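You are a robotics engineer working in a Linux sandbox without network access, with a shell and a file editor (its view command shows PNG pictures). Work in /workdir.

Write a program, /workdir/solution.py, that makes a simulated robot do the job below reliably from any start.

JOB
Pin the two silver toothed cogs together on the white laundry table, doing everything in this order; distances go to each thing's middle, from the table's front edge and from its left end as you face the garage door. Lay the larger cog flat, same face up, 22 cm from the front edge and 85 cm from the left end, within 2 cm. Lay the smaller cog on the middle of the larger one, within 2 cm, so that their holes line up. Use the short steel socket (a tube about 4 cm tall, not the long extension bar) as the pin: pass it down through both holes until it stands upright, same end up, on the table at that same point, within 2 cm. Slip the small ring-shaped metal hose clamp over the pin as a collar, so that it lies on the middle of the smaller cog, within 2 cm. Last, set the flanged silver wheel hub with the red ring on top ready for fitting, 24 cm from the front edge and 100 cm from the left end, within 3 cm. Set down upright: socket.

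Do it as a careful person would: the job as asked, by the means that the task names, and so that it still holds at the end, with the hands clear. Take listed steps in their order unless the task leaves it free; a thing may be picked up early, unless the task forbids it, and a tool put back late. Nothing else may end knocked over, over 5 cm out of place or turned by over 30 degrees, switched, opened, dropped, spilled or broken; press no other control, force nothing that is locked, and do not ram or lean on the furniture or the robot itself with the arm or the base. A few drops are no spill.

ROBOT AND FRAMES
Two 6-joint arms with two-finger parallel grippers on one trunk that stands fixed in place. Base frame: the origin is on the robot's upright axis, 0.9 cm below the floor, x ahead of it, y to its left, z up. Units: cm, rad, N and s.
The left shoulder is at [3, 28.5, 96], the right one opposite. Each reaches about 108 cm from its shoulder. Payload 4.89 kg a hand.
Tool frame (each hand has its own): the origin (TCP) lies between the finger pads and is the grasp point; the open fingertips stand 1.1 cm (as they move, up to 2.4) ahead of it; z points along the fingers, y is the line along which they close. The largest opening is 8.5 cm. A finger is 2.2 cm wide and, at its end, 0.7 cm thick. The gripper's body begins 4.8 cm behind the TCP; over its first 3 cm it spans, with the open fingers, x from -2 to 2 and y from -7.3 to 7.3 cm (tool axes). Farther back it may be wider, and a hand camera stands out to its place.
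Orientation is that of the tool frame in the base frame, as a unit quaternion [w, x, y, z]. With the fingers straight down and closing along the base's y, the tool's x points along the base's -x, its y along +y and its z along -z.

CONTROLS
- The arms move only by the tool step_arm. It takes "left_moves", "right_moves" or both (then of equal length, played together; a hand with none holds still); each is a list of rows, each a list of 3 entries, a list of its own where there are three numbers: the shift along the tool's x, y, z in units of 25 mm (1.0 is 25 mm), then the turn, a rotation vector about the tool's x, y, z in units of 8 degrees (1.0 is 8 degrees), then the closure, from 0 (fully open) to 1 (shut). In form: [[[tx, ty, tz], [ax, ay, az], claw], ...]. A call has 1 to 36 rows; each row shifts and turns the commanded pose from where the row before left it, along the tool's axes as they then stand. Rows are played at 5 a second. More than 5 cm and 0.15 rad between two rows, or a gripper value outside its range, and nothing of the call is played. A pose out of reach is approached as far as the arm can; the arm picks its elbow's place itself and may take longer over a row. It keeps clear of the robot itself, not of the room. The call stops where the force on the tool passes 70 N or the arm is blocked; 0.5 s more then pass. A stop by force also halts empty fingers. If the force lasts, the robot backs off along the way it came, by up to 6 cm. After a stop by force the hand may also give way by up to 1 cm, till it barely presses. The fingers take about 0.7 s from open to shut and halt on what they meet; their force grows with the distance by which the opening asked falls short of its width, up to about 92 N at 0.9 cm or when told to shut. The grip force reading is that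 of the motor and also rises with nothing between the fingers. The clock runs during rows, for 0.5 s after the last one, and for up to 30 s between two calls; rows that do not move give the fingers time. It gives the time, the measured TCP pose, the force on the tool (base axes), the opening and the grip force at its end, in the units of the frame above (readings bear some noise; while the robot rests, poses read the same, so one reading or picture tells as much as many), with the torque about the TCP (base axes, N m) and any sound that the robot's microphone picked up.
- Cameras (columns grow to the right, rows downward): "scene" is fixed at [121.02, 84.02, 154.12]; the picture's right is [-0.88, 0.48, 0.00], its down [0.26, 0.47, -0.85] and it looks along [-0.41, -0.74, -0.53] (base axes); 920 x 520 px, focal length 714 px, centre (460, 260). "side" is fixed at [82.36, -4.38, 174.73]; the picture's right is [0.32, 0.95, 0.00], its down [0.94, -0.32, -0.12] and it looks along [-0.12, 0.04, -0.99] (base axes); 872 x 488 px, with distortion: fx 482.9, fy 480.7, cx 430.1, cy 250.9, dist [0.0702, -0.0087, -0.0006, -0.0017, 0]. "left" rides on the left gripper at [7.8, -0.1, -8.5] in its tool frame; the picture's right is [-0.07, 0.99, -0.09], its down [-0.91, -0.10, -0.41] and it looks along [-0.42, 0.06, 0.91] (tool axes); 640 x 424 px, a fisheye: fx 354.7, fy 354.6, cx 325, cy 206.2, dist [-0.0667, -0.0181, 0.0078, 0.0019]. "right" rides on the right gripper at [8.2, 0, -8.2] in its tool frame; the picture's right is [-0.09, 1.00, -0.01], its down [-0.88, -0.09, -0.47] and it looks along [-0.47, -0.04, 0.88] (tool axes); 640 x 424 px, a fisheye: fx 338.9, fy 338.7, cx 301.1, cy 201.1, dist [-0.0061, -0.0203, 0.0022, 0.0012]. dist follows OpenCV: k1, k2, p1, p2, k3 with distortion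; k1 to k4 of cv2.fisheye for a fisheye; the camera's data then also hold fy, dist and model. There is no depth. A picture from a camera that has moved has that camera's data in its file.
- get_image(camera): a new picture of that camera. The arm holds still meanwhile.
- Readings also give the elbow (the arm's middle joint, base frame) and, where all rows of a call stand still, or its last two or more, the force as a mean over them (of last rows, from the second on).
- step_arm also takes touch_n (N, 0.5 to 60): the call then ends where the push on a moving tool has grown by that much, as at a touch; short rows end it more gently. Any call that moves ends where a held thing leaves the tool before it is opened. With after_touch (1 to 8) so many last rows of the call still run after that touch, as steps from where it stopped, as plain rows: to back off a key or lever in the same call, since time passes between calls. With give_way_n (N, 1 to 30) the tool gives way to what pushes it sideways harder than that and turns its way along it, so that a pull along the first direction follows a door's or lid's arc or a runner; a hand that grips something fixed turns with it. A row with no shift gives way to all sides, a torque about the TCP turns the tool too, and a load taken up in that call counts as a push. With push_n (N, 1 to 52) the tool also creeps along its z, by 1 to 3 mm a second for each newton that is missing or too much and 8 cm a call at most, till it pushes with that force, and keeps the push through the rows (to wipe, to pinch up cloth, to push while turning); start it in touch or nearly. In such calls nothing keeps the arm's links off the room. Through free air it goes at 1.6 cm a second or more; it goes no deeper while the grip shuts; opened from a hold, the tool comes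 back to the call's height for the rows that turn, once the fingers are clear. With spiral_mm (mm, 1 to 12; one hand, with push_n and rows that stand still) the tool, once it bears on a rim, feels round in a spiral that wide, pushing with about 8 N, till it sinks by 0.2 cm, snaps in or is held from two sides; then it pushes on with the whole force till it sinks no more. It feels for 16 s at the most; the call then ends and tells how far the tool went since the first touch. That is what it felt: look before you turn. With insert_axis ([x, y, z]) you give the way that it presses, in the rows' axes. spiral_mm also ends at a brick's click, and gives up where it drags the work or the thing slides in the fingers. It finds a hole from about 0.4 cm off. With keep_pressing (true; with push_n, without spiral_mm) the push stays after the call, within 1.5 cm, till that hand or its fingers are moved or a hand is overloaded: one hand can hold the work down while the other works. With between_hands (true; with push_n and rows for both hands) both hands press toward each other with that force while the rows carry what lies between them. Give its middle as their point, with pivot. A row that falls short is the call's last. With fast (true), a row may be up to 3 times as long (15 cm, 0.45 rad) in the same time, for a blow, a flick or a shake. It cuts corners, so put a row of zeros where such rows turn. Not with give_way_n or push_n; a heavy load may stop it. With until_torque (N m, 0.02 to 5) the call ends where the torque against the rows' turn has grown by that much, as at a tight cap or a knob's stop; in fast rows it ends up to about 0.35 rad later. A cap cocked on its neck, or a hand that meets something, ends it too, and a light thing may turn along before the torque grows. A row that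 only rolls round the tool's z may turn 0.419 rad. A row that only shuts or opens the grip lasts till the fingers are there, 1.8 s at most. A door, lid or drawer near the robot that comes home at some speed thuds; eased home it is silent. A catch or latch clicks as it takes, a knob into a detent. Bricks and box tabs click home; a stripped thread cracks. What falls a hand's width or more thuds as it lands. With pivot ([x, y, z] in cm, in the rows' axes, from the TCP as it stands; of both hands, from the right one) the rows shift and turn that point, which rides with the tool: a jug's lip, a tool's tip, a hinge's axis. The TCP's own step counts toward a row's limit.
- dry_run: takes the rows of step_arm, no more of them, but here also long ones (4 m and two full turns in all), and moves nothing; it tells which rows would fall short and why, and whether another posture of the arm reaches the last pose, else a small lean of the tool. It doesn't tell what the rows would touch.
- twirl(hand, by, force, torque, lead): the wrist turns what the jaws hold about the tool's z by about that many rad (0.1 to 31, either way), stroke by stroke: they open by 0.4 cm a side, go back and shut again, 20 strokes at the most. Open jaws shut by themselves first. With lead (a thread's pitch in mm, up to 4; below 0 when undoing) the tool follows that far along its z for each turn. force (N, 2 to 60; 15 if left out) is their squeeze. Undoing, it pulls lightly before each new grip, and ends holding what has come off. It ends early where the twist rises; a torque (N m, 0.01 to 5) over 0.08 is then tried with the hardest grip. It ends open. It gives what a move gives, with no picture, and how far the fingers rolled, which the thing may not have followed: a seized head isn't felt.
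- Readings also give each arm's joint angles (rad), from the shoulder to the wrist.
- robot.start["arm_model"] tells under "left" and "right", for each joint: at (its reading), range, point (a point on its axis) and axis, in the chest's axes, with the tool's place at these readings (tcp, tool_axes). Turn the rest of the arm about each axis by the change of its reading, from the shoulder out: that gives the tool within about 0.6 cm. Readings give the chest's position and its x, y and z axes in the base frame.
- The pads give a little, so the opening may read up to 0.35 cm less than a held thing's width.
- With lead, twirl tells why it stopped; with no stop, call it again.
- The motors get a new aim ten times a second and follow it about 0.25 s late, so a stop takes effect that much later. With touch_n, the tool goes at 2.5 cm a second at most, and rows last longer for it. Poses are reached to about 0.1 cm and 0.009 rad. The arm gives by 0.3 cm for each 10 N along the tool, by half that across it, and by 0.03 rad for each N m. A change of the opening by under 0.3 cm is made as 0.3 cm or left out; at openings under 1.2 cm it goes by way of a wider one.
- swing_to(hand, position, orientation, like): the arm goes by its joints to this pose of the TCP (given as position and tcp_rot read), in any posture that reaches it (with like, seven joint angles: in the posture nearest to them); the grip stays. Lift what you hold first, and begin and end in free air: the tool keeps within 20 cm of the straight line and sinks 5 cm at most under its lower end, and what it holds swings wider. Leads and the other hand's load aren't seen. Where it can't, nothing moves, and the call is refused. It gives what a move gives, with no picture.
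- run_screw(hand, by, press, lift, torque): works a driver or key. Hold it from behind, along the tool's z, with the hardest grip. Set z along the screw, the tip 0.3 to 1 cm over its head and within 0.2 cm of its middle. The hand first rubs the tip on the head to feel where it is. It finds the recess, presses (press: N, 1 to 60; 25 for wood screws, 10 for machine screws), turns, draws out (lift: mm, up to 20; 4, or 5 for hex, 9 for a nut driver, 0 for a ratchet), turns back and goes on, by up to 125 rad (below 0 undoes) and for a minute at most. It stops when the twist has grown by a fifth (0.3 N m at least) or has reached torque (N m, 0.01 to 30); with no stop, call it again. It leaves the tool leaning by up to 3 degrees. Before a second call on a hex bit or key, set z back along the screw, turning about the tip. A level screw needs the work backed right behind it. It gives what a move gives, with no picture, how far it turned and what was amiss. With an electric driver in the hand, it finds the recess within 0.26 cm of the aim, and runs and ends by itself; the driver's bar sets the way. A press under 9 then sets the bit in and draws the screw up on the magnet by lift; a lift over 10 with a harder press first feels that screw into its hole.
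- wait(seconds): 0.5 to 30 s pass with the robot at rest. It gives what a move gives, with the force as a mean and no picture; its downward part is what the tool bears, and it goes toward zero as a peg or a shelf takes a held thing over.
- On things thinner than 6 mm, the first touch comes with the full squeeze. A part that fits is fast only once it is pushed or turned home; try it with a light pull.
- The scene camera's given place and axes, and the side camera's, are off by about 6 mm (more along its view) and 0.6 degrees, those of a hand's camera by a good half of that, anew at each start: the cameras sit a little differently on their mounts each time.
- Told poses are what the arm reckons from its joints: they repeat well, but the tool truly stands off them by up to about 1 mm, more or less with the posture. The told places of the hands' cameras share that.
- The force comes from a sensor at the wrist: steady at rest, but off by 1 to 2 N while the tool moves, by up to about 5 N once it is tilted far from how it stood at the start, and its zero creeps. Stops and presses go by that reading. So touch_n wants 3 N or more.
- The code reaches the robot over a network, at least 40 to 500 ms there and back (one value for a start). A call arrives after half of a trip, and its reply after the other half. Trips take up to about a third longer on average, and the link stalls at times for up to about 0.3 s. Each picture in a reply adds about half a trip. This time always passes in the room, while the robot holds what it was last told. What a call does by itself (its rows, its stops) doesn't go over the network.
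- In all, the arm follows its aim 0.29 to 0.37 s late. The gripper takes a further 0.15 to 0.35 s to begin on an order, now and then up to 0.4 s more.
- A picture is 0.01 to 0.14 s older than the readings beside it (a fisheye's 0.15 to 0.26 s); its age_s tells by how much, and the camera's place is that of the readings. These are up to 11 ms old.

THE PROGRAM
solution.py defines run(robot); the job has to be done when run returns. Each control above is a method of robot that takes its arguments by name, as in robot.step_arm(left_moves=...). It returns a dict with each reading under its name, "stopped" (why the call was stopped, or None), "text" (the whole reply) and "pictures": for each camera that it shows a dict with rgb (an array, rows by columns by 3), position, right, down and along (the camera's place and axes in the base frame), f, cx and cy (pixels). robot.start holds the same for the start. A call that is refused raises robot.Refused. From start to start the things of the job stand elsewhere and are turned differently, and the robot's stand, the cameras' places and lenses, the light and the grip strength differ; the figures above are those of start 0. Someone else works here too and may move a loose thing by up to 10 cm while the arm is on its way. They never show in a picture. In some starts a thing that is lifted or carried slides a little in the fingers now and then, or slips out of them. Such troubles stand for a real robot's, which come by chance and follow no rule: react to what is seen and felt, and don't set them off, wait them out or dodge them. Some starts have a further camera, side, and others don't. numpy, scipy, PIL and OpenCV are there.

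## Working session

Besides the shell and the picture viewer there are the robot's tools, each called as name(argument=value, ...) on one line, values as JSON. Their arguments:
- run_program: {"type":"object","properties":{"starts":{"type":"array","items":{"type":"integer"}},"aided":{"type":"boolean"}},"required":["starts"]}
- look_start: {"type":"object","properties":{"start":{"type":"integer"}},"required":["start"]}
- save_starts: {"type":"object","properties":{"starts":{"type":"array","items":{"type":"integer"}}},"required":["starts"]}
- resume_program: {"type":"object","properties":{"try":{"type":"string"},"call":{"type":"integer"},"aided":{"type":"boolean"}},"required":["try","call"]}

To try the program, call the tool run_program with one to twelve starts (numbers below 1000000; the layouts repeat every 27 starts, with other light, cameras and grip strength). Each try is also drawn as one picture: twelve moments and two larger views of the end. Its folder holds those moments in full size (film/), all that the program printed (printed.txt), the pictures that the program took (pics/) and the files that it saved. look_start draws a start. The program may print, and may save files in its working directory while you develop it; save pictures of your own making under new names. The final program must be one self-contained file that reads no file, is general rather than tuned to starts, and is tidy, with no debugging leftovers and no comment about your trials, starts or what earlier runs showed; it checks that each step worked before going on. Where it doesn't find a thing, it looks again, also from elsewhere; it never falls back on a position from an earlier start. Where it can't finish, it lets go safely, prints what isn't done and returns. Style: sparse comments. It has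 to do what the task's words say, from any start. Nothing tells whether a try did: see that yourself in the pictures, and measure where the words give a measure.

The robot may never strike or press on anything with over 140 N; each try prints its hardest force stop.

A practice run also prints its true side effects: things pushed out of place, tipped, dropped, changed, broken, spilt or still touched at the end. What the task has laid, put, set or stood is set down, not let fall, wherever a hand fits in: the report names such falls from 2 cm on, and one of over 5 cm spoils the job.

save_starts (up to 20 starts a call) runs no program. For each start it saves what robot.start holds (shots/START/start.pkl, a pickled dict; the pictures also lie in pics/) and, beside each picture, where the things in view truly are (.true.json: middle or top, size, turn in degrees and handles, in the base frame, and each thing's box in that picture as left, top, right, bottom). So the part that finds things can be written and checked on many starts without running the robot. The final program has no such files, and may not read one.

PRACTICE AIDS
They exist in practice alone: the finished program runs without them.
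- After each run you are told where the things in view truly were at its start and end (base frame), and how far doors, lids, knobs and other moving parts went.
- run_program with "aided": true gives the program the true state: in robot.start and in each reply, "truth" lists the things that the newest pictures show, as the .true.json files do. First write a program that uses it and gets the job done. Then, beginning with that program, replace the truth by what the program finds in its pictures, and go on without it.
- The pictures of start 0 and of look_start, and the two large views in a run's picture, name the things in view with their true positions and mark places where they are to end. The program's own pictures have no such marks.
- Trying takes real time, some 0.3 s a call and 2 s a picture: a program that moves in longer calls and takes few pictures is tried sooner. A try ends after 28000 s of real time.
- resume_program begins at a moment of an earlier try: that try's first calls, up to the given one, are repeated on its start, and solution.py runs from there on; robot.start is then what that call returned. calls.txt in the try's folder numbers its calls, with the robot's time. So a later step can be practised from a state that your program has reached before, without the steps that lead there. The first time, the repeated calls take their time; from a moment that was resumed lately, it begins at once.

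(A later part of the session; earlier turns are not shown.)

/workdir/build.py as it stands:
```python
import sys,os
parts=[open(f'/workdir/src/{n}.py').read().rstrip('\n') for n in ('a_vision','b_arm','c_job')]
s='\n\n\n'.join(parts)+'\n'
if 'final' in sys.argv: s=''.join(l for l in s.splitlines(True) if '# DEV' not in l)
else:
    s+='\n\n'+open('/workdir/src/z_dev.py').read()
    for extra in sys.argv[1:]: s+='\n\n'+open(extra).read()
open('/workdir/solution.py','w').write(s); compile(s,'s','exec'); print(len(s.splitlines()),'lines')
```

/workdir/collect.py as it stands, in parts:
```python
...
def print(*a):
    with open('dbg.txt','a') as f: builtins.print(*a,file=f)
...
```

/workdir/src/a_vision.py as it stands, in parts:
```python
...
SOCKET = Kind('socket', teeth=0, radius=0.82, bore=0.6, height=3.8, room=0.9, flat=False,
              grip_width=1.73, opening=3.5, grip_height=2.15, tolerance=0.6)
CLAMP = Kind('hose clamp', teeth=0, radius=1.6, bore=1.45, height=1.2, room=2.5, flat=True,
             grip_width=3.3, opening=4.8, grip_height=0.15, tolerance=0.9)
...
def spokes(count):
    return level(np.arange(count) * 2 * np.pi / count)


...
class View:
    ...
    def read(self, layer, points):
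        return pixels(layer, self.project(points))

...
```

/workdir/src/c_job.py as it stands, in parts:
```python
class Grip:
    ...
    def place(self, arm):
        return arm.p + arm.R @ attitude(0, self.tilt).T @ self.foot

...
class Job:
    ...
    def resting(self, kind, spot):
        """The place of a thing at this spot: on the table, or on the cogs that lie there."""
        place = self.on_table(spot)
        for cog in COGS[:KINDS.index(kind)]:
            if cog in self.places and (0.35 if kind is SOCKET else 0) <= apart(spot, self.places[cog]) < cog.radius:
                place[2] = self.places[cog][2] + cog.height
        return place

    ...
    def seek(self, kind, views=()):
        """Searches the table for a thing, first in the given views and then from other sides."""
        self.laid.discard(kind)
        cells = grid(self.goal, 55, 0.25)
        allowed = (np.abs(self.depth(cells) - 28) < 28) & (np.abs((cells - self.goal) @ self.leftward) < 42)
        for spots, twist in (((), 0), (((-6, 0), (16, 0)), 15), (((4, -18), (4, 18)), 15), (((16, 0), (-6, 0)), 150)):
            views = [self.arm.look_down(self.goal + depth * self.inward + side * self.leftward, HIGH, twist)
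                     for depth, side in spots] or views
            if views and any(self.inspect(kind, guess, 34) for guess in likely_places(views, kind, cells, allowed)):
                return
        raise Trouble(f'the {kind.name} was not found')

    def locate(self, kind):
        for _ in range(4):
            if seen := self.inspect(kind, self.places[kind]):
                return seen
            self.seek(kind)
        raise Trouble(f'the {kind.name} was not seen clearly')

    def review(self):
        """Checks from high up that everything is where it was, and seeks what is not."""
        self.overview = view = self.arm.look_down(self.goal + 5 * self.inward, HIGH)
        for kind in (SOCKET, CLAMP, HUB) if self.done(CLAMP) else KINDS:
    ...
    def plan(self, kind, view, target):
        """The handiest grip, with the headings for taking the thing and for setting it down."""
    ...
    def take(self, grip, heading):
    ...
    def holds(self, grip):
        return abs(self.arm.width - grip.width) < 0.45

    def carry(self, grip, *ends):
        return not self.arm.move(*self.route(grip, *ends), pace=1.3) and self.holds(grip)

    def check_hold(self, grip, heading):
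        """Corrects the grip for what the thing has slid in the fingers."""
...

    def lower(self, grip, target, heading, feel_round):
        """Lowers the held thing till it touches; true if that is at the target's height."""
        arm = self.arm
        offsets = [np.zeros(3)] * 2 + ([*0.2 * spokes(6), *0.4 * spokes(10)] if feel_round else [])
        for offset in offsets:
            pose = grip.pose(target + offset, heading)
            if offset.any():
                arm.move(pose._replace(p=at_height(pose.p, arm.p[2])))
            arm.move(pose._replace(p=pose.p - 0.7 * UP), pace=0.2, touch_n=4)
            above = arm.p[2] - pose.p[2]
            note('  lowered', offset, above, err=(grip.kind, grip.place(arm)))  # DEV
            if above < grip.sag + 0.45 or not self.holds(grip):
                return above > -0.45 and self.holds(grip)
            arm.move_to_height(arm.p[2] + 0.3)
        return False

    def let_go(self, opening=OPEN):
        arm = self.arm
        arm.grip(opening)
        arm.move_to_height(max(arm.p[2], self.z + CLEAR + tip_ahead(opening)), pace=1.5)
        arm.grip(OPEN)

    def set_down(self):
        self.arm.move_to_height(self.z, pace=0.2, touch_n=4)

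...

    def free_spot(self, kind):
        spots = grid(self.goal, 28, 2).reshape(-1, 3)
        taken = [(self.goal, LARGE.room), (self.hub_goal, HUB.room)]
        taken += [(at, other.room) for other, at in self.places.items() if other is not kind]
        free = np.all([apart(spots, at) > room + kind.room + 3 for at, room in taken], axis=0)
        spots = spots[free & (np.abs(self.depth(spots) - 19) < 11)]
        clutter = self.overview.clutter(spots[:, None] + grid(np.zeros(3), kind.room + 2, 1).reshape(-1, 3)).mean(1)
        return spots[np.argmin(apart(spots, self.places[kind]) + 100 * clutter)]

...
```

run_program(starts=[1000,1001,1002,1003,1004,1005,1006,1007,1008,1009,1010,1011])

```text
start 1000: the program ran to its end; ended at 486 s after 190 calls; force stops 0; side effects: none; picture: runs/015_start1000/film.png
truly, at the start (base frame, cm): large greasy cog middle [74.8, -35.4, 76.9], turned -47.0 degrees; laundry table top [92.8, -25.5, 76.5], turned -96.0 degrees; small greasy cog middle [76.3, -10.0, 76.9], turned 84.0 degrees; ten mm socket middle [88.1, -5.9, 78.4], turned 138.0 degrees; hose clamp middle [61.3, -11.3, 77.1], turned -49.0 degrees; wheel hub middle [97.1, -33.2, 79.1], turned -162.0 degrees; face cloth middle [77.1, 16.5, 76.8], its own corners [[87.5, -1.3, 76.8], [94.7, 26.0, 76.8], [67.3, 33.6, 76.8], [60.2, 6.4, 76.8]], 100% lying open
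truly, at the end (base frame, cm): large greasy cog middle [78.1, -23.8, 76.9], turned -39.0 degrees; laundry table top [92.8, -25.5, 76.5], turned -96.0 degrees; small greasy cog middle [78.1, -23.8, 77.8], turned 74.0 degrees; ten mm socket middle [78.1, -23.8, 78.4], turned 129.0 degrees; hose clamp middle [78.1, -24.2, 78.9], turned -87.0 degrees; wheel hub middle [78.3, -39.0, 79.1], turned -165.0 degrees; hub bearing middle [78.3, -39.0, 82.2], slid to 0.0 (shut 0.0, open 1.1)
truly, parts that move: hub bearing slides from 0 (shut) to 11 (open) mm: 0 at the start, 0 to 0 on the way, 0 at the end; kitchen scale tare button slides from 0 (shut) to 2 (open) mm: -0 at the start, -0 to -0 on the way, -0 at the end; clothespin jaw turns from 0 (shut) to 15 (open) degrees: -0 at the start, -0 to -0 on the way, -0 at the end; clothespin jaw turns from 0 (shut) to 15 (open) degrees: -0 at the start, -0 to -0 on the way, -0 at the end; clothespin jaw turns from 0 (shut) to 15 (open) degrees: -0 at the start, -0 to -0 on the way, -0 at the end; clothespin jaw turns from 0 (shut) to 15 (open) degrees: -0 at the start, -0 to -0 on the way, -0 at the end

start 1001: the program ran to its end; ended at 334 s after 133 calls; force stops 0; side effects: none; picture: runs/015_start1001/film.png
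truly, at the start (base frame, cm): large greasy cog middle [73.3, -15.6, 76.3], turned -89.0 degrees; laundry table top [94.3, -19.4, 75.9], turned -92.0 degrees; small greasy cog middle [77.9, -5.8, 76.3], turned 18.0 degrees; ten mm socket middle [89.2, -4.7, 77.8], turned -109.0 degrees; hose clamp middle [70.7, -30.4, 76.5], turned 126.0 degrees; wheel hub middle [88.5, -15.7, 78.5], turned -94.0 degrees; face cloth middle [75.7, 21.4, 76.2], its own corners [[87.4, 4.4, 76.2], [92.6, 32.0, 76.2], [64.8, 37.8, 76.2], [59.6, 10.1, 76.2]], 100% lying open
truly, at the end (base frame, cm): large greasy cog middle [79.4, -19.0, 76.3], turned -94.0 degrees; laundry table top [94.3, -19.4, 75.9], turned -92.0 degrees; small greasy cog middle [79.3, -18.9, 77.2], turned 9.0 degrees; ten mm socket middle [79.3, -19.0, 77.8], turned -114.0 degrees; hose clamp middle [79.1, -18.8, 78.3], turned 147.0 degrees; wheel hub middle [80.8, -34.0, 78.5], turned -105.0 degrees; hub bearing middle [80.8, -34.0, 81.6], slid to 0.0 (shut 0.0, open 1.1)
truly, parts that move: hub bearing slides from 0 (shut) to 11 (open) mm: 0 at the start, 0 to 0 on the way, 0 at the end; clothespin jaw turns from 0 (shut) to 15 (open) degrees: -0 at the start, -0 to -0 on the way, -0 at the end; clothespin jaw turns from 0 (shut) to 15 (open) degrees: -0 at the start, -0 to -0 on the way, -0 at the end; clothespin jaw turns from 0 (shut) to 15 (open) degrees: -0 at the start, -0 to -0 on the way, -0 at the end

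start 1002: the program ran to its end; ended at 434 s after 173 calls; force stops 0; side effects: none; picture: runs/015_start1002/film.png
truly, at the start (base frame, cm): large greasy cog middle [79.4, -35.5, 77.1], turned 168.0 degrees; laundry table top [98.3, -20.6, 76.7], turned -91.0 degrees; small greasy cog middle [80.6, -5.3, 77.1], turned 89.0 degrees; ten mm socket middle [100.0, -9.7, 78.6], turned 10.0 degrees; hose clamp middle [64.2, -23.8, 77.3], turned 3.0 degrees; wheel hub middle [107.4, -26.2, 79.3], turned -87.0 degrees; face cloth middle [78.9, 19.8, 77.0], its own corners [[90.9, 3.0, 77.0], [95.6, 30.8, 77.0], [67.6, 36.0, 77.0], [63.0, 8.2, 77.0]], 100% lying open
truly, at the end (base frame, cm): large greasy cog middle [83.9, -20.6, 77.1], turned 175.0 degrees; laundry table top [98.3, -20.6, 76.7], turned -91.0 degrees; small greasy cog middle [83.8, -20.5, 78.0], turned 77.0 degrees; ten mm socket middle [83.8, -20.5, 78.6], turned 6.0 degrees; hose clamp middle [84.2, -20.3, 79.1], turned 17.0 degrees; wheel hub middle [85.5, -35.6, 79.3], turned -91.0 degrees; hub bearing middle [85.5, -35.6, 82.4], slid to 0.0 (shut 0.0, open 1.1)
truly, parts that move: hub bearing slides from 0 (shut) to 11 (open) mm: 0 at the start, 0 to 0 on the way, 0 at the end; kitchen scale tare button slides from 0 (shut) to 2 (open) mm: -0 at the start, -0 to -0 on the way, -0 at the end; clothespin jaw turns from 0 (shut) to 15 (open) degrees: -0 at the start, -0 to -0 on the way, -0 at the end; clothespin jaw turns from 0 (shut) to 15 (open) degrees: -0 at the start, -0 to -0 on the way, -0 at the end; clothespin jaw turns from 0 (shut) to 15 (open) degrees: -0 at the start, -0 to -0 on the way, -0 at the end; clothespin jaw turns from 0 (shut) to 15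 (open) degrees: -0 at the start, -0 to -0 on the way, -0 at the end

start 1003: the program ran to its end; ended at 434 s after 164 calls; force stops 0; side effects: none; picture: runs/015_start1003/film.png
truly, at the start (base frame, cm): large greasy cog middle [65.3, -25.9, 75.7], turned -114.0 degrees; laundry table top [96.4, -18.3, 75.3], turned -90.0 degrees; small greasy cog middle [70.2, -6.5, 75.7], turned -97.0 degrees; ten mm socket middle [76.9, -6.2, 77.2], turned 179.0 degrees; hose clamp middle [76.1, -35.2, 75.9], turned 126.0 degrees; wheel hub middle [100.4, -22.1, 77.9], turned -172.0 degrees; face cloth middle [76.3, 21.8, 75.6], its own corners [[88.6, 5.2, 75.6], [92.8, 33.1, 75.6], [64.8, 37.8, 75.6], [60.6, 9.9, 75.6]], 100% lying open
truly, at the end (base frame, cm): large greasy cog middle [81.6, -18.5, 75.7], turned -110.0 degrees; laundry table top [96.4, -18.3, 75.3], turned -90.0 degrees; small greasy cog middle [81.6, -18.5, 76.6], turned -109.0 degrees; ten mm socket middle [81.6, -18.5, 77.2], turned 170.0 degrees; hose clamp middle [81.4, -18.2, 77.7], turned 136.0 degrees; wheel hub middle [83.4, -33.5, 77.9], turned -170.0 degrees; hub bearing middle [83.4, -33.5, 81.0], slid to 0.0 (shut 0.0, open 1.1); socket extension middle [99.7, 0.0, 75.9], turned 90.0 degrees
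truly, parts that move: hub bearing slides from 0 (shut) to 11 (open) mm: 0 at the start, 0 to 0 on the way, 0 at the end; kitchen scale tare button slides from 0 (shut) to 2 (open) mm: -0 at the start, -0 to -0 on the way, -0 at the end; clothespin jaw turns from 0 (shut) to 15 (open) degrees: -0 at the start, -0 to -0 on the way, -0 at the end; clothespin jaw turns from 0 (shut) to 15 (open) degrees: -0 at the start, -0 to -0 on the way, -0 at the end; clothespin jaw turns from 0 (shut) to 15 (open) degrees: -0 at the start, -0 to -0 on the way, -0 at the end; clothespin jaw turns from 0 (shut) to 15 (open) degrees: -0 at the start, -0 to -0 on the way, -0 at the end

start 1004: the program ran to its end; ended at 459 s after 184 calls; force stops 0; side effects: none; picture: runs/015_start1004/film.png
truly, at the start (base frame, cm): large greasy cog middle [73.0, -15.5, 75.6], turned 99.0 degrees; laundry table top [103.6, -2.8, 75.1], turned -84.0 degrees; small greasy cog middle [76.1, 2.6, 75.6], turned 16.0 degrees; ten mm socket middle [96.7, 4.0, 77.0], turned 58.0 degrees; hose clamp middle [76.0, -5.7, 75.7], turned -129.0 degrees; wheel hub middle [101.0, -9.3, 77.7], turned -4.0 degrees; face cloth middle [79.5, 35.0, 75.4], its own corners [[93.4, 19.7, 75.4], [94.8, 47.9, 75.4], [66.4, 49.7, 75.4], [65.1, 21.6, 75.4]], 100% lying open
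truly, at the end (base frame, cm): large greasy cog middle [88.8, -4.3, 75.6], turned 108.0 degrees; laundry table top [103.6, -2.8, 75.1], turned -84.0 degrees; small greasy cog middle [88.8, -4.4, 76.5], turned 7.0 degrees; ten mm socket middle [88.8, -4.4, 77.0], turned 53.0 degrees; hose clamp middle [89.1, -4.8, 77.5], turned -53.0 degrees; wheel hub middle [92.2, -19.1, 77.7], turned -7.0 degrees; hub bearing middle [92.2, -19.1, 80.8], slid to 0.0 (shut 0.0, open 1.1); socket extension middle [104.8, 15.7, 75.7], turned 96.0 degrees
truly, parts that move: hub bearing slides from 0 (shut) to 11 (open) mm: 0 at the start, 0 to 0 on the way, 0 at the end; kitchen scale tare button slides from 0 (shut) to 2 (open) mm: -0 at the start, -0 to -0 on the way, -0 at the end; clothespin jaw turns from 0 (shut) to 15 (open) degrees: -0 at the start, -0 to -0 on the way, -0 at the end; clothespin jaw turns from 0 (shut) to 15 (open) degrees: -0 at the start, -0 to -0 on the way, -0 at the end; clothespin jaw turns from 0 (shut) to 15 (open) degrees: -0 at the start, -0 to -0 on the way, -0 at the end; clothespin jaw turns from 0 (shut) to 15 (open) degrees: -0 at the start, -0 to -0 on the way, -0 at the end

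start 1005: the program ran to its end; ended at 399 s after 151 calls; force stops 0; side effects: none; picture: runs/015_start1005/film.png
truly, at the start (base frame, cm): large greasy cog middle [74.2, 52.7, 77.0], turned 69.0 degrees; laundry table top [74.5, 62.9, 76.6], turned -41.0 degrees; small greasy cog middle [57.5, 60.8, 77.0], turned -47.0 degrees; ten mm socket middle [71.4, 76.2, 78.5], turned -61.0 degrees; hose clamp middle [40.5, 50.8, 77.2], turned -19.0 degrees; wheel hub middle [90.1, 66.6, 79.2], turned 61.0 degrees; face cloth middle [31.0, 74.0, 76.9], its own corners [[51.6, 72.4, 76.9], [33.2, 93.8, 76.9], [11.4, 75.7, 76.9], [29.7, 54.3, 76.9]], 100% lying open; socket extension middle [67.8, 83.3, 77.2], turned 139.0 degrees; plastic cup middle [41.4, 100.2, 82.1], turned 95.0 degrees
truly, at the end (base frame, cm): large greasy cog middle [65.0, 51.7, 77.0], turned 69.0 degrees; laundry table top [74.5, 62.9, 76.6], turned -41.0 degrees; small greasy cog middle [65.0, 51.6, 77.9], turned -57.0 degrees; ten mm socket middle [65.1, 51.6, 78.5], turned -79.0 degrees; hose clamp middle [65.5, 51.6, 79.0], turned -17.0 degrees; wheel hub middle [77.5, 43.5, 79.2], turned 46.0 degrees; hub bearing middle [77.5, 43.5, 82.3], slid to 0.0 (shut 0.0, open 1.1); socket extension middle [67.8, 83.3, 77.2], turned 139.0 degrees
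truly, parts that move: hub bearing slides from 0 (shut) to 11 (open) mm: 0 at the start, 0 to 0 on the way, 0 at the end; clothespin jaw turns from 0 (shut) to 15 (open) degrees: -0 at the start, -0 to -0 on the way, -0 at the end; clothespin jaw turns from 0 (shut) to 15 (open) degrees: -0 at the start, -0 to -0 on the way, -0 at the end; clothespin jaw turns from 0 (shut) to 15 (open) degrees: -0 at the start, -0 to -0 on the way, -0 at the end; clothespin jaw turns from 0 (shut) to 15 (open) degrees: -0 at the start, -0 to -0 on the way, -0 at the end

start 1006: the program ran to its end; ended at 371 s after 137 calls; force stops 0; side effects: none; picture: runs/015_start1006/film.png
truly, at the start (base frame, cm): large greasy cog middle [86.1, -22.7, 76.4], turned 97.0 degrees; laundry table top [95.3, -12.0, 75.9], turned -88.0 degrees; small greasy cog middle [80.8, 2.1, 76.4], turned -92.0 degrees; ten mm socket middle [90.5, 1.5, 77.8], turned 23.0 degrees; hose clamp middle [67.6, -33.8, 76.5], turned 144.0 degrees; wheel hub middle [102.0, -35.7, 78.5], turned -16.0 degrees; face cloth middle [73.5, 27.2, 76.2], its own corners [[86.5, 11.2, 76.2], [89.5, 39.2, 76.2], [61.3, 42.7, 76.2], [58.3, 14.7, 76.2]], 100% lying open
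truly, at the end (base frame, cm): large greasy cog middle [80.4, -12.6, 76.4], turned 106.0 degrees; laundry table top [95.3, -12.0, 75.9], turned -88.0 degrees; small greasy cog middle [80.5, -12.6, 77.3], turned -100.0 degrees; ten mm socket middle [80.4, -12.5, 77.8], turned 17.0 degrees; hose clamp middle [80.1, -12.3, 78.3], turned 153.0 degrees; wheel hub middle [82.9, -27.5, 78.5], turned -9.0 degrees; hub bearing middle [82.9, -27.5, 81.6], slid to 0.0 (shut 0.0, open 1.1); pet bowl middle [66.3, 56.8, 78.7], turned 92.0 degrees
truly, parts that move: hub bearing slides from 0 (shut) to 11 (open) mm: 0 at the start, 0 to 0 on the way, 0 at the end; kitchen scale tare button slides from 0 (shut) to 2 (open) mm: -0 at the start, -0 to -0 on the way, -0 at the end; clothespin jaw turns from 0 (shut) to 15 (open) degrees: -0 at the start, -0 to -0 on the way, -0 at the end; clothespin jaw turns from 0 (shut) to 15 (open) degrees: -0 at the start, -0 to -0 on the way, -0 at the end; clothespin jaw turns from 0 (shut) to 15 (open) degrees: -0 at the start, -0 to -0 on the way, -0 at the end; clothespin jaw turns from 0 (shut) to 15 (open) degrees: -0 at the start, -0 to -0 on the way, -0 at the end

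start 1007: the program ran to its end; ended at 337 s after 138 calls; force stops 0; side effects: none; picture: runs/015_start1007/film.png
truly, at the start (base frame, cm): large greasy cog middle [82.6, 48.2, 76.6], turned 21.0 degrees; laundry table top [81.3, 64.4, 76.1], turned -43.0 degrees; small greasy cog middle [64.5, 66.4, 76.6], turned 52.0 degrees; ten mm socket middle [75.3, 72.3, 78.0], turned -18.0 degrees; hose clamp middle [64.6, 35.7, 76.7], turned 62.0 degrees; wheel hub middle [83.2, 68.9, 78.7], turned 140.0 degrees; face cloth middle [38.3, 77.1, 76.4], its own corners [[58.8, 74.7, 76.4], [41.3, 96.8, 76.4], [18.7, 79.5, 76.4], [36.3, 57.4, 76.4]], 100% lying open
truly, at the end (base frame, cm): large greasy cog middle [71.3, 53.4, 76.6], turned 26.0 degrees; laundry table top [81.3, 64.4, 76.1], turned -43.0 degrees; small greasy cog middle [71.3, 53.5, 77.5], turned 40.0 degrees; ten mm socket middle [71.3, 53.5, 78.0], turned -33.0 degrees; hose clamp middle [71.3, 54.0, 78.5], turned 84.0 degrees; wheel hub middle [83.4, 44.6, 78.7], turned 122.0 degrees; hub bearing middle [83.4, 44.6, 81.8], slid to 0.0 (shut 0.0, open 1.1); socket extension middle [74.4, 83.8, 76.7], turned 137.0 degrees
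truly, parts that move: hub bearing slides from 0 (shut) to 11 (open) mm: 0 at the start, 0 to 0 on the way, 0 at the end; kitchen scale tare button slides from 0 (shut) to 2 (open) mm: -0 at the start, -0 to -0 on the way, -0 at the end; clothespin jaw turns from 0 (shut) to 15 (open) degrees: -0 at the start, -0 to -0 on the way, -0 at the end; clothespin jaw turns from 0 (shut) to 15 (open) degrees: -0 at the start, -0 to -0 on the way, -0 at the end; clothespin jaw turns from 0 (shut) to 15 (open) degrees: -0 at the start, -0 to -0 on the way, -0 at the end; clothespin jaw turns from 0 (shut) to 15 (open) degrees: -0 at the start, -0 to -0 on the way, -0 at the end; clothespin jaw turns from 0 (shut) to 15 (open) degrees: -0 at the start, -0 to -0 on the way, -0 at the end

start 1008: the program ran to its end; ended at 381 s after 157 calls; force stops 0; side effects: none; picture: runs/015_start1008/film.png
truly, at the start (base frame, cm): large greasy cog middle [87.7, -24.6, 76.0], turned 45.0 degrees; laundry table top [100.6, -7.7, 75.5], turned -85.0 degrees; small greasy cog middle [81.8, 6.3, 76.0], turned 67.0 degrees; ten mm socket middle [90.2, 7.7, 77.4], turned -30.0 degrees; hose clamp middle [64.9, -4.7, 76.1], turned -69.0 degrees; wheel hub middle [96.9, -8.6, 78.1], turned 95.0 degrees; face cloth middle [76.9, 30.4, 75.8], its own corners [[90.6, 15.0, 75.8], [92.3, 43.1, 75.8], [63.9, 45.2, 75.8], [62.3, 17.1, 75.8]], 100% lying open; hub bearing middle [96.9, -8.6, 81.2], slid to 0.0 (shut 0.0, open 1.1); pet bowl middle [68.4, 56.4, 78.3], turned 69.0 degrees; socket extension middle [105.6, 14.3, 76.2], turned 95.0 degrees
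truly, at the end (base frame, cm): large greasy cog middle [86.0, -9.3, 76.0], turned 54.0 degrees; laundry table top [100.6, -7.7, 75.5], turned -85.0 degrees; small greasy cog middle [86.0, -9.4, 76.9], turned 57.0 degrees; ten mm socket middle [86.1, -9.4, 77.4], turned -38.0 degrees; hose clamp middle [86.1, -9.7, 77.9], turned -84.0 degrees; wheel hub middle [89.4, -24.1, 78.1], turned 87.0 degrees; hub bearing middle [89.4, -24.1, 81.2], slid to 0.0 (shut 0.0, open 1.1); socket extension middle [105.6, 14.3, 76.2], turned 95.0 degrees; pet bowl middle [68.4, 56.4, 78.3], turned 69.0 degrees; face cloth middle [76.9, 30.4, 75.8], its own corners [[90.6, 15.0, 75.8], [92.3, 43.1, 75.8], [63.9, 45.2, 75.8], [62.3, 17.1, 75.8]], 100% lying open
truly, parts that move: hub bearing slides from 0 (shut) to 11 (open) mm: 0 at the start, 0 to 0 on the way, 0 at the end; kitchen scale tare button slides from 0 (shut) to 2 (open) mm: -0 at the start, -0 to -0 on the way, -0 at the end; clothespin jaw turns from 0 (shut) to 15 (open) degrees: -0 at the start, -0 to -0 on the way, -0 at the end; clothespin jaw turns from 0 (shut) to 15 (open) degrees: -0 at the start, -0 to -0 on the way, -0 at the end; clothespin jaw turns from 0 (shut) to 15 (open) degrees: -0 at the start, -0 to -0 on the way, -0 at the end

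start 1009: the program ran to its end; ended at 382 s after 139 calls; force stops 0; side effects: none; picture: runs/015_start1009/film.png
truly, at the start (base frame, cm): large greasy cog middle [82.6, -20.0, 77.3], turned 145.0 degrees; laundry table top [97.3, -9.5, 76.9], turned -86.0 degrees; small greasy cog middle [85.3, 4.6, 77.3], turned -163.0 degrees; ten mm socket middle [95.2, 3.0, 78.8], turned 157.0 degrees; hose clamp middle [68.9, 8.1, 77.5], turned -58.0 degrees; wheel hub middle [108.8, -24.0, 79.5], turned -6.0 degrees; face cloth middle [74.4, 29.1, 77.2], its own corners [[87.9, 13.4, 77.2], [90.0, 41.5, 77.2], [61.8, 44.2, 77.2], [59.6, 16.1, 77.2]], 100% lying open
truly, at the end (base frame, cm): large greasy cog middle [82.5, -10.5, 77.3], turned 150.0 degrees; laundry table top [97.3, -9.5, 76.9], turned -86.0 degrees; small greasy cog middle [82.6, -10.5, 78.2], turned -169.0 degrees; ten mm socket middle [82.5, -10.4, 78.8], turned 152.0 degrees; hose clamp middle [82.8, -10.8, 79.3], turned -67.0 degrees; wheel hub middle [85.7, -25.3, 79.5], turned -4.0 degrees; hub bearing middle [85.7, -25.3, 82.6], slid to 0.0 (shut 0.0, open 1.1); pet bowl middle [67.7, 61.0, 79.6], turned 107.0 degrees
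truly, parts that move: hub bearing slides from 0 (shut) to 11 (open) mm: 0 at the start, 0 to 0 on the way, 0 at the end; kitchen scale tare button slides from 0 (shut) to 2 (open) mm: -0 at the start, -0 to -0 on the way, -0 at the end; clothespin jaw turns from 0 (shut) to 15 (open) degrees: -0 at the start, -0 to -0 on the way, -0 at the end; clothespin jaw turns from 0 (shut) to 15 (open) degrees: -0 at the start, -0 to -0 on the way, -0 at the end; clothespin jaw turns from 0 (shut) to 15 (open) degrees: -0 at the start, -0 to -0 on the way, -0 at the end

start 1010: the program ran to its end; ended at 368 s after 150 calls; force stops 0; side effects: none; picture: runs/015_start1010/film.png
truly, at the start (base frame, cm): large greasy cog middle [87.5, -8.6, 77.1], turned 13.0 degrees; laundry table top [96.2, -5.2, 76.7], turned -83.0 degrees; small greasy cog middle [86.4, 12.2, 77.1], turned 179.0 degrees; ten mm socket middle [98.2, 8.2, 78.6], turned -160.0 degrees; hose clamp middle [74.1, -25.7, 77.3], turned -36.0 degrees; wheel hub middle [101.6, -16.0, 79.3], turned 108.0 degrees; face cloth middle [71.6, 32.3, 77.0], its own corners [[85.7, 17.3, 77.0], [86.6, 45.4, 77.0], [58.3, 46.8, 77.0], [57.3, 18.7, 77.0]], 100% lying open
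truly, at the end (base frame, cm): large greasy cog middle [81.5, -7.1, 77.1], turned 16.0 degrees; laundry table top [96.2, -5.2, 76.7], turned -83.0 degrees; small greasy cog middle [81.6, -7.1, 78.0], turned 170.0 degrees; ten mm socket middle [81.6, -7.0, 78.6], turned -173.0 degrees; hose clamp middle [82.0, -7.2, 79.1], turned -33.0 degrees; wheel hub middle [85.1, -21.8, 79.3], turned 107.0 degrees; hub bearing middle [85.1, -21.8, 82.4], slid to 0.0 (shut 0.0, open 1.1); pet bowl middle [63.8, 59.0, 79.4], turned 77.0 degrees
truly, parts that move: hub bearing slides from 0 (shut) to 11 (open) mm: 0 at the start, 0 to 0 on the way, 0 at the end; clothespin jaw turns from 0 (shut) to 15 (open) degrees: -0 at the start, -0 to -0 on the way, -0 at the end; clothespin jaw turns from 0 (shut) to 15 (open) degrees: -0 at the start, -0 to -0 on the way, -0 at the end; kitchen scale tare button slides from 0 (shut) to 2 (open) mm: -0 at the start, -0 to -0 on the way, -0 at the end; clothespin jaw turns from 0 (shut) to 15 (open) degrees: -0 at the start, -0 to -0 on the way, -0 at the end

start 1011: the program ran to its end; ended at 385 s after 137 calls; force stops 0; side effects: none; picture: runs/015_start1011/film.png
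truly, at the start (base frame, cm): large greasy cog middle [75.2, -31.1, 76.1], turned -104.0 degrees; laundry table top [95.2, -14.1, 75.7], turned -87.0 degrees; small greasy cog middle [76.4, -3.9, 76.1], turned -17.0 degrees; ten mm socket middle [89.1, -7.4, 77.6], turned -78.0 degrees; hose clamp middle [61.8, -22.8, 76.3], turned -168.0 degrees; wheel hub middle [98.8, -6.8, 78.3], turned 95.0 degrees; face cloth middle [72.8, 24.8, 76.0], its own corners [[86.0, 8.9, 76.0], [88.7, 36.9, 76.0], [60.4, 40.1, 76.0], [57.8, 12.0, 76.0]], 100% lying open; dish towel middle [81.0, -75.1, 76.2], its own corners [[88.5, -54.9, 76.0], [88.2, -55.2, 76.6], [87.4, -95.0, 76.6], [87.8, -95.0, 76.0]], 55% lying open; pet bowl middle [65.5, 52.6, 78.4], turned 90.0 degrees
truly, at the end (base frame, cm): large greasy cog middle [80.4, -15.2, 76.1], turned -93.0 degrees; laundry table top [95.2, -14.1, 75.7], turned -87.0 degrees; small greasy cog middle [80.4, -15.1, 77.0], turned -26.0 degrees; ten mm socket middle [80.4, -15.2, 77.6], turned -81.0 degrees; hose clamp middle [80.1, -15.4, 78.1], turned -160.0 degrees; wheel hub middle [83.1, -30.0, 78.3], turned 83.0 degrees; hub bearing middle [83.1, -30.0, 81.4], slid to 0.0 (shut 0.0, open 1.1); pet bowl middle [65.5, 52.6, 78.4], turned 90.0 degrees
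truly, parts that move: hub bearing slides from 0 (shut) to 11 (open) mm: 0 at the start, 0 to 0 on the way, 0 at the end; kitchen scale tare button slides from 0 (shut) to 2 (open) mm: -0 at the start, -0 to -0 on the way, -0 at the end; clothespin jaw turns from 0 (shut) to 15 (open) degrees: -0 at the start, -0 to -0 on the way, -0 at the end; clothespin jaw turns from 0 (shut) to 15 (open) degrees: -0 at the start, -0 to -0 on the way, -0 at the end; clothespin jaw turns from 0 (shut) to 15 (open) degrees: -0 at the start, -0 to -0 on the way, -0 at the end; clothespin jaw turns from 0 (shut) to 15 (open) degrees: -0 at the start, -0 to -0 on the way, -0 at the end
```

```bash
cd /workdir && cat > res.txt <<'E'
1000 92.8 -25.5 76.5 -96 78.1 -23.8 76.9 78.1 -23.8 77.8 78.1 -23.8 78.4 78.1 -24.2 78.9 78.3 -39.0 79.1
1001 94.3 -19.4 75.9 -92 79.4 -19.0 76.3 79.3 -18.9 77.2 79.3 -19.0 77.8 79.1 -18.8 78.3 80.8 -34.0 78.5
1002 98.3 -20.6 76.7 -91 83.9 -20.6 77.1 83.8 -20.5 78.0 83.8 -20.5 78.6 84.2 -20.3 79.1 85.5 -35.6 79.3
1003 96.4 -18.3 75.3 -90 81.6 -18.5 75.7 81.6 -18.5 76.6 81.6 -18.5 77.2 81.4 -18.2 77.7 83.4 -33.5 77.9
1004 103.6 -2.8 75.1 -84 88.8 -4.3 75.6 88.8 -4.4 76.5 88.8 -4.4 77.0 89.1 -4.8 77.5 92.2 -19.1 77.7
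1005 74.5 62.9 76.6 -41 65.0 51.7 77.0 65.0 51.6 77.9 65.1 51.6 78.5 65.5 51.6 79.0 77.5 43.5 79.2
1006 95.3 -12.0 75.9 -88 80.4 -12.6 76.4 80.5 -12.6 77.3 80.4 -12.5 77.8 80.1 -12.3 78.3 82.9 -27.5 78.5
1007 81.3 64.4 76.1 -43 71.3 53.4 76.6 71.3 53.5 77.5 71.3 53.5 78.0 71.3 54.0 78.5 83.4 44.6 78.7
1008 100.6 -7.7 75.5 -85 86.0 -9.3 76.0 86.0 -9.4 76.9 86.1 -9.4 77.4 86.1 -9.7 77.9 89.4 -24.1 78.1
1009 97.3 -9.5 76.9 -86 82.5 -10.5 77.3 82.6 -10.5 78.2 82.5 -10.4 78.8 82.8 -10.8 79.3 85.7 -25.3 79.5
1010 96.2 -5.2 76.7 -83 81.5 -7.1 77.1 81.6 -7.1 78.0 81.6 -7.0 78.6 82.0 -7.2 79.1 85.1 -21.8 79.3
1011 95.2 -14.1 75.7 -87 80.4 -15.2 76.1 80.4 -15.1 77.0 80.4 -15.2 77.6 80.1 -15.4 78.1 83.1 -30.0 78.3
E
cat > meas.py <<'E'
import numpy as np,sys
np.set_printoptions(precision=1,suppress=True,linewidth=200)
for r in np.loadtxt('res.txt'):
    if r[0]<int(sys.argv[1]): continue
    top=r[1:4]; a=np.radians(r[4]+90); n=np.array([np.cos(a),np.sin(a),0]); l=np.array([-n[1],n[0],0]); P=r[5:].reshape(5,3)-top
    dl=np.c_[P@n+37,85-P@l]; d=lambda a,b:round(float(np.linalg.norm(a-b)),1)
    e=[d(dl[0],[22,85]),d(dl[1],dl[0]),d(dl[2],[22,85]),d(dl[3],dl[1]),d(dl[4],[24,100])]
    ok=max(e)<2 and np.abs(P[:,2]-[.45,1.35,1.9,2.4,2.6]).max()<.12
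    print(int(r[0]),'cog',dl[0],'hub',dl[4],'misses',e,'heights',P[:,2],'OK' if ok else 'FAIL')
E
python3 meas.py 0; sed -n '55,62p' runs/015_start1000/calls.txt | cut -c1-260; grep -c "left the tool" runs/015*/calls.txt | tr '\n' ' '
```

```text
1000 cog [22.2 84.8] hub [24.  99.9] misses [0.3, 0.0, 0.3, 0.4, 0.1] heights [0.4 1.3 1.9 2.4 2.6] OK
1001 cog [22.1 85.1] hub [ 24.  100.1] misses [0.2, 0.1, 0.1, 0.2, 0.1] heights [0.4 1.3 1.9 2.4 2.6] OK
1002 cog [22.6 85.3] hub [ 24.5 100.2] misses [0.7, 0.1, 0.5, 0.4, 0.5] heights [0.4 1.3 1.9 2.4 2.6] OK
1003 cog [22.2 85.2] hub [ 24.  100.2] misses [0.3, 0.0, 0.3, 0.4, 0.2] heights [0.4 1.3 1.9 2.4 2.6] OK
1004 cog [22.1 84.9] hub [ 24. 100.] misses [0.1, 0.1, 0.1, 0.5, 0.0] heights [0.5 1.4 1.9 2.4 2.6] OK
1005 cog [22.3 85.2] hub [ 24.3 100. ] misses [0.4, 0.1, 0.4, 0.5, 0.3] heights [0.4 1.3 1.9 2.4 2.6] OK
1006 cog [22.1 85.1] hub [ 24.1 100.1] misses [0.1, 0.1, 0.1, 0.5, 0.1] heights [0.5 1.4 1.9 2.4 2.6] OK
1007 cog [22.1 85.2] hub [ 24. 100.] misses [0.2, 0.1, 0.2, 0.5, 0.1] heights [0.5 1.4 1.9 2.4 2.6] OK
1008 cog [22.3 85.3] hub [ 24.4 100.4] misses [0.5, 0.1, 0.6, 0.3, 0.5] heights [0.5 1.4 1.9 2.4 2.6] OK
1009 cog [22.2 85. ] hub [ 24.3 100. ] misses [0.2, 0.1, 0.2, 0.4, 0.3] heights [0.4 1.3 1.9 2.4 2.6] OK
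1010 cog [22.2 85.1] hub [ 24.  100.1] misses [0.2, 0.1, 0.3, 0.4, 0.1] heights [0.4 1.3 1.9 2.4 2.6] OK
1011 cog [22.2 85.3] hub [ 24.1 100.2] misses [0.4, 0.1, 0.4, 0.4, 0.3] heights [0.4 1.3 1.9 2.4 2.6] OK
55 156.9 s step_arm
56 158.6 s step_arm
57 160.6 s step_arm
58 163.6 s step_arm
59 163.9 s get_image
60 167.1 s step_arm
61 167.4 s get_image
62 169.6 s step_arm
runs/015_start1000/calls.txt:0 runs/015_start1001/calls.txt:0 runs/015_start1002/calls.txt:0 runs/015_start1003/calls.txt:0 runs/015_start1004/calls.txt:0 runs/015_start1005/calls.txt:0 runs/015_start1006/calls.txt:0 runs/015_start1007/calls.txt:0 runs/015_start1008/calls.txt:0 runs/015_start1009/calls.txt:0 runs/015_start1010/calls.txt:0 runs/015_start1011/calls.txt:0 
```

View /workdir/runs/015_start1000/film.png

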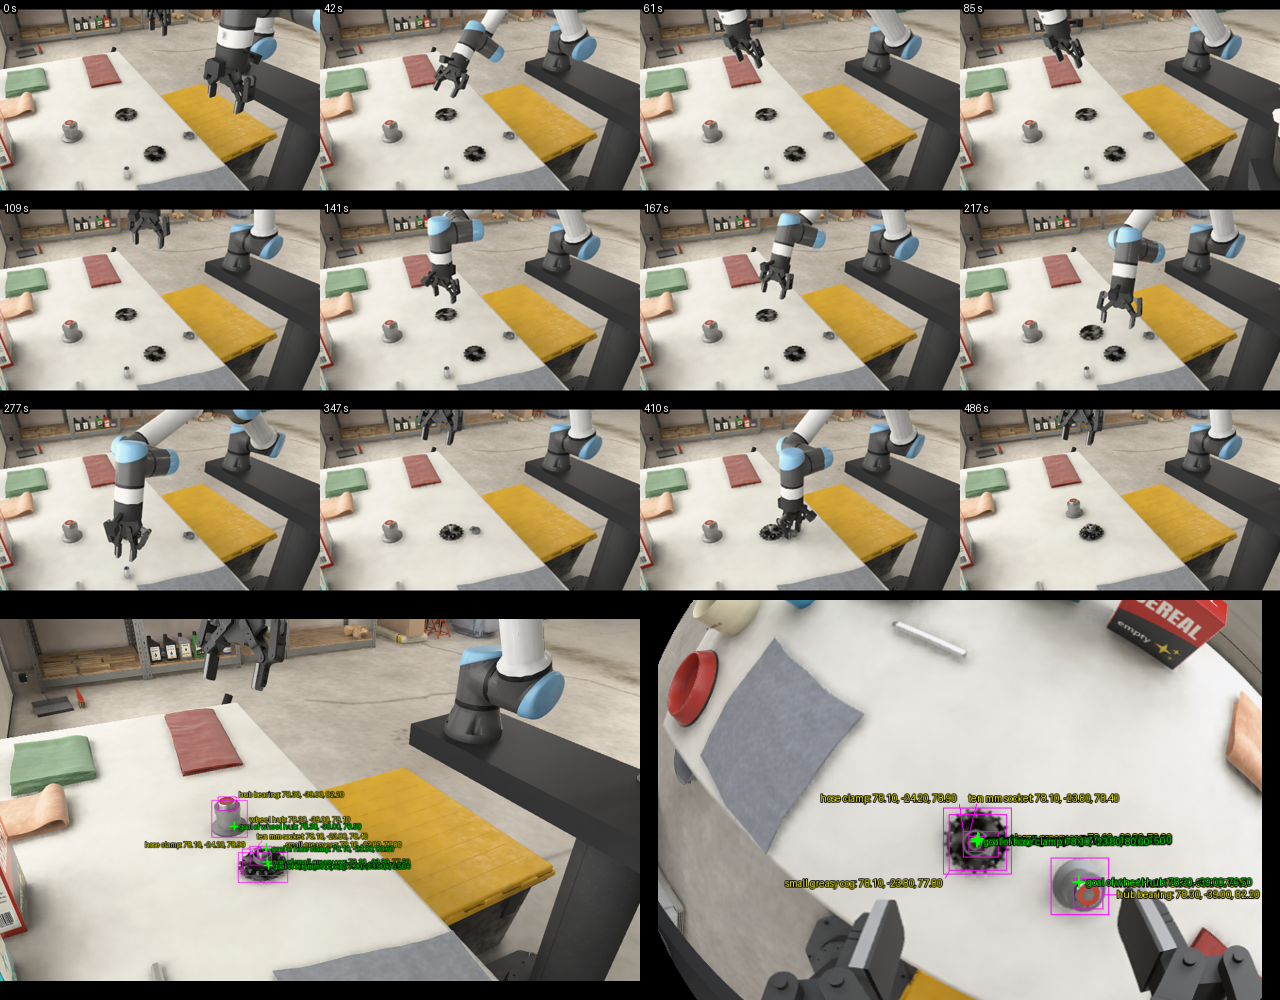

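```bash
cd /workdir && python3 - <<'E'
p='src/c_job.py'; s=open(p).read()
a=s.index("        arm = self.arm\n        self.laid.discard(kind)\n        view = self.locate"); b=s.index("    def free_spot")
s=s[:a]+'''        self.laid.discard(kind)
        view = self.locate(kind).view
        source = self.places[kind]
        grip, heading, end_heading = self.plan(kind, view, target)
        taken = self.take(grip, heading)
        carried = taken and self.carry(grip, source, heading, target, end_heading)
        arrived = carried and self.lower(grip, target, end_heading)
        if not arrived:
            mishap = 'did not go into its place' if carried else 'was lost on the way' if taken else 'was not picked up'
            print(f'The {kind.name} {mishap}; trying again.')
            if carried and self.holds(grip):
                self.carry(grip, target, end_heading, source, heading)
            if taken and self.holds(grip):
                self.set_down()
        if taken:
            self.places[kind] = target if arrived else self.resting(kind, grip.place(self.arm))
        self.let_go(grip.opening)
        return arrived

'''+s[b:]
s=s.replace("def lower(self, grip, target, heading, feel_round):","def lower(self, grip, target, heading):")
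s=s.replace('''        """Lowers the held thing till it touches; true if that is at the target's height."""
        arm = self.arm
        offsets = [np.zeros(3)] * 2 + ([*0.2 * spokes(6), *0.4 * spokes(10)] if feel_round else [])
''','''        """Lowers the held thing till it touches, feeling round for a fit; true if it gets to the target's height."""
        arm, offsets = self.arm, [np.zeros(3)] * 2
        if grip.kind in (SOCKET, CLAMP):
            offsets += [*0.2 * spokes(6), *0.4 * spokes(10)]
        self.check_hold(grip, heading)
''')
open(p,'w').write(s)
E
python3 build.py
```

```text
1036 lines
```

run_program(starts=[1000,1002,1004], aided=true)

```text
start 1000: the program ran to its end; ended at 468 s after 179 calls; force stops 0; side effects: none; picture: runs/016_start1000/film.png
truly, at the start (base frame, cm): large greasy cog middle [74.8, -35.4, 76.9], turned -47.0 degrees; laundry table top [92.8, -25.5, 76.5], turned -96.0 degrees; small greasy cog middle [76.3, -10.0, 76.9], turned 84.0 degrees; ten mm socket middle [88.1, -5.9, 78.4], turned 138.0 degrees; hose clamp middle [61.3, -11.3, 77.1], turned -49.0 degrees; wheel hub middle [97.1, -33.2, 79.1], turned -162.0 degrees; face cloth middle [77.1, 16.5, 76.8], its own corners [[87.5, -1.3, 76.8], [94.7, 26.0, 76.8], [67.3, 33.6, 76.8], [60.2, 6.4, 76.8]], 100% lying open
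truly, at the end (base frame, cm): large greasy cog middle [78.0, -23.7, 76.9], turned -39.0 degrees; laundry table top [92.8, -25.5, 76.5], turned -96.0 degrees; small greasy cog middle [78.0, -23.7, 77.8], turned 74.0 degrees; ten mm socket middle [77.9, -23.7, 78.4], turned 129.0 degrees; hose clamp middle [78.1, -24.1, 78.9], turned -60.0 degrees; wheel hub middle [78.2, -39.0, 79.1], turned -163.0 degrees; hub bearing middle [78.2, -39.0, 82.2], slid to 0.0 (shut 0.0, open 1.1)
truly, parts that move: hub bearing slides from 0 (shut) to 11 (open) mm: 0 at the start, 0 to 0 on the way, 0 at the end; kitchen scale tare button slides from 0 (shut) to 2 (open) mm: -0 at the start, -0 to -0 on the way, -0 at the end; clothespin jaw turns from 0 (shut) to 15 (open) degrees: -0 at the start, -0 to -0 on the way, -0 at the end; clothespin jaw turns from 0 (shut) to 15 (open) degrees: -0 at the start, -0 to -0 on the way, -0 at the end; clothespin jaw turns from 0 (shut) to 15 (open) degrees: -0 at the start, -0 to -0 on the way, -0 at the end; clothespin jaw turns from 0 (shut) to 15 (open) degrees: -0 at the start, -0 to -0 on the way, -0 at the end
The larger cog was lost on the way; trying again.
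The wheel hub did not go into its place; trying again.

start 1002: the program ran to its end; ended at 430 s after 173 calls; force stops 0; side effects: none; picture: runs/016_start1002/film.png
truly, at the start (base frame, cm): large greasy cog middle [79.4, -35.5, 77.1], turned 168.0 degrees; laundry table top [98.3, -20.6, 76.7], turned -91.0 degrees; small greasy cog middle [80.6, -5.3, 77.1], turned 89.0 degrees; ten mm socket middle [100.0, -9.7, 78.6], turned 10.0 degrees; hose clamp middle [64.2, -23.8, 77.3], turned 3.0 degrees; wheel hub middle [107.4, -26.2, 79.3], turned -87.0 degrees; face cloth middle [78.9, 19.8, 77.0], its own corners [[90.9, 3.0, 77.0], [95.6, 30.8, 77.0], [67.6, 36.0, 77.0], [63.0, 8.2, 77.0]], 100% lying open
truly, at the end (base frame, cm): large greasy cog middle [83.5, -20.6, 77.1], turned 178.0 degrees; laundry table top [98.3, -20.6, 76.7], turned -91.0 degrees; small greasy cog middle [83.5, -20.5, 78.0], turned 78.0 degrees; ten mm socket middle [83.4, -20.5, 78.6], turned 3.0 degrees; hose clamp middle [83.8, -20.5, 79.1], turned 2.0 degrees; wheel hub middle [85.7, -35.4, 79.3], turned -91.0 degrees; hub bearing middle [85.7, -35.4, 82.4], slid to 0.0 (shut 0.0, open 1.1)
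truly, parts that move: hub bearing slides from 0 (shut) to 11 (open) mm: 0 at the start, 0 to 0 on the way, 0 at the end; kitchen scale tare button slides from 0 (shut) to 2 (open) mm: -0 at the start, -0 to -0 on the way, -0 at the end; clothespin jaw turns from 0 (shut) to 15 (open) degrees: -0 at the start, -0 to -0 on the way, -0 at the end; clothespin jaw turns from 0 (shut) to 15 (open) degrees: -0 at the start, -0 to -0 on the way, -0 at the end; clothespin jaw turns from 0 (shut) to 15 (open) degrees: -0 at the start, -0 to -0 on the way, -0 at the end
The larger cog was lost on the way; trying again.
The hose clamp was lost on the way; trying again.

start 1004: the program ran to its end; ended at 391 s after 155 calls; force stops 0; side effects: none; picture: runs/016_start1004/film.png
truly, at the start (base frame, cm): large greasy cog middle [73.0, -15.5, 75.6], turned 99.0 degrees; laundry table top [103.6, -2.8, 75.1], turned -84.0 degrees; small greasy cog middle [76.1, 2.6, 75.6], turned 16.0 degrees; ten mm socket middle [96.7, 4.0, 77.0], turned 58.0 degrees; hose clamp middle [76.0, -5.7, 75.7], turned -129.0 degrees; wheel hub middle [101.0, -9.3, 77.7], turned -4.0 degrees; face cloth middle [79.5, 35.0, 75.4], its own corners [[93.4, 19.7, 75.4], [94.8, 47.9, 75.4], [66.4, 49.7, 75.4], [65.1, 21.6, 75.4]], 100% lying open
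truly, at the end (base frame, cm): large greasy cog middle [88.8, -4.5, 75.6], turned 101.0 degrees; laundry table top [103.6, -2.8, 75.1], turned -84.0 degrees; small greasy cog middle [88.8, -4.5, 76.5], turned 8.0 degrees; ten mm socket middle [88.8, -4.5, 77.0], turned 57.0 degrees; hose clamp middle [89.1, -4.9, 77.5], turned -53.0 degrees; wheel hub middle [92.3, -19.2, 77.7], turned -8.0 degrees; hub bearing middle [92.3, -19.2, 80.8], slid to 0.0 (shut 0.0, open 1.1); socket extension middle [104.8, 15.7, 75.7], turned 96.0 degrees
truly, parts that move: hub bearing slides from 0 (shut) to 11 (open) mm: 0 at the start, 0 to 0 on the way, 0 at the end; kitchen scale tare button slides from 0 (shut) to 2 (open) mm: -0 at the start, -0 to -0 on the way, -0 at the end; clothespin jaw turns from 0 (shut) to 15 (open) degrees: -0 at the start, -0 to -0 on the way, -0 at the end; clothespin jaw turns from 0 (shut) to 15 (open) degrees: -0 at the start, -0 to -0 on the way, -0 at the end; clothespin jaw turns from 0 (shut) to 15 (open) degrees: -0 at the start, -0 to -0 on the way, -0 at the end; clothespin jaw turns from 0 (shut) to 15 (open) degrees: -0 at the start, -0 to -0 on the way, -0 at the end
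```

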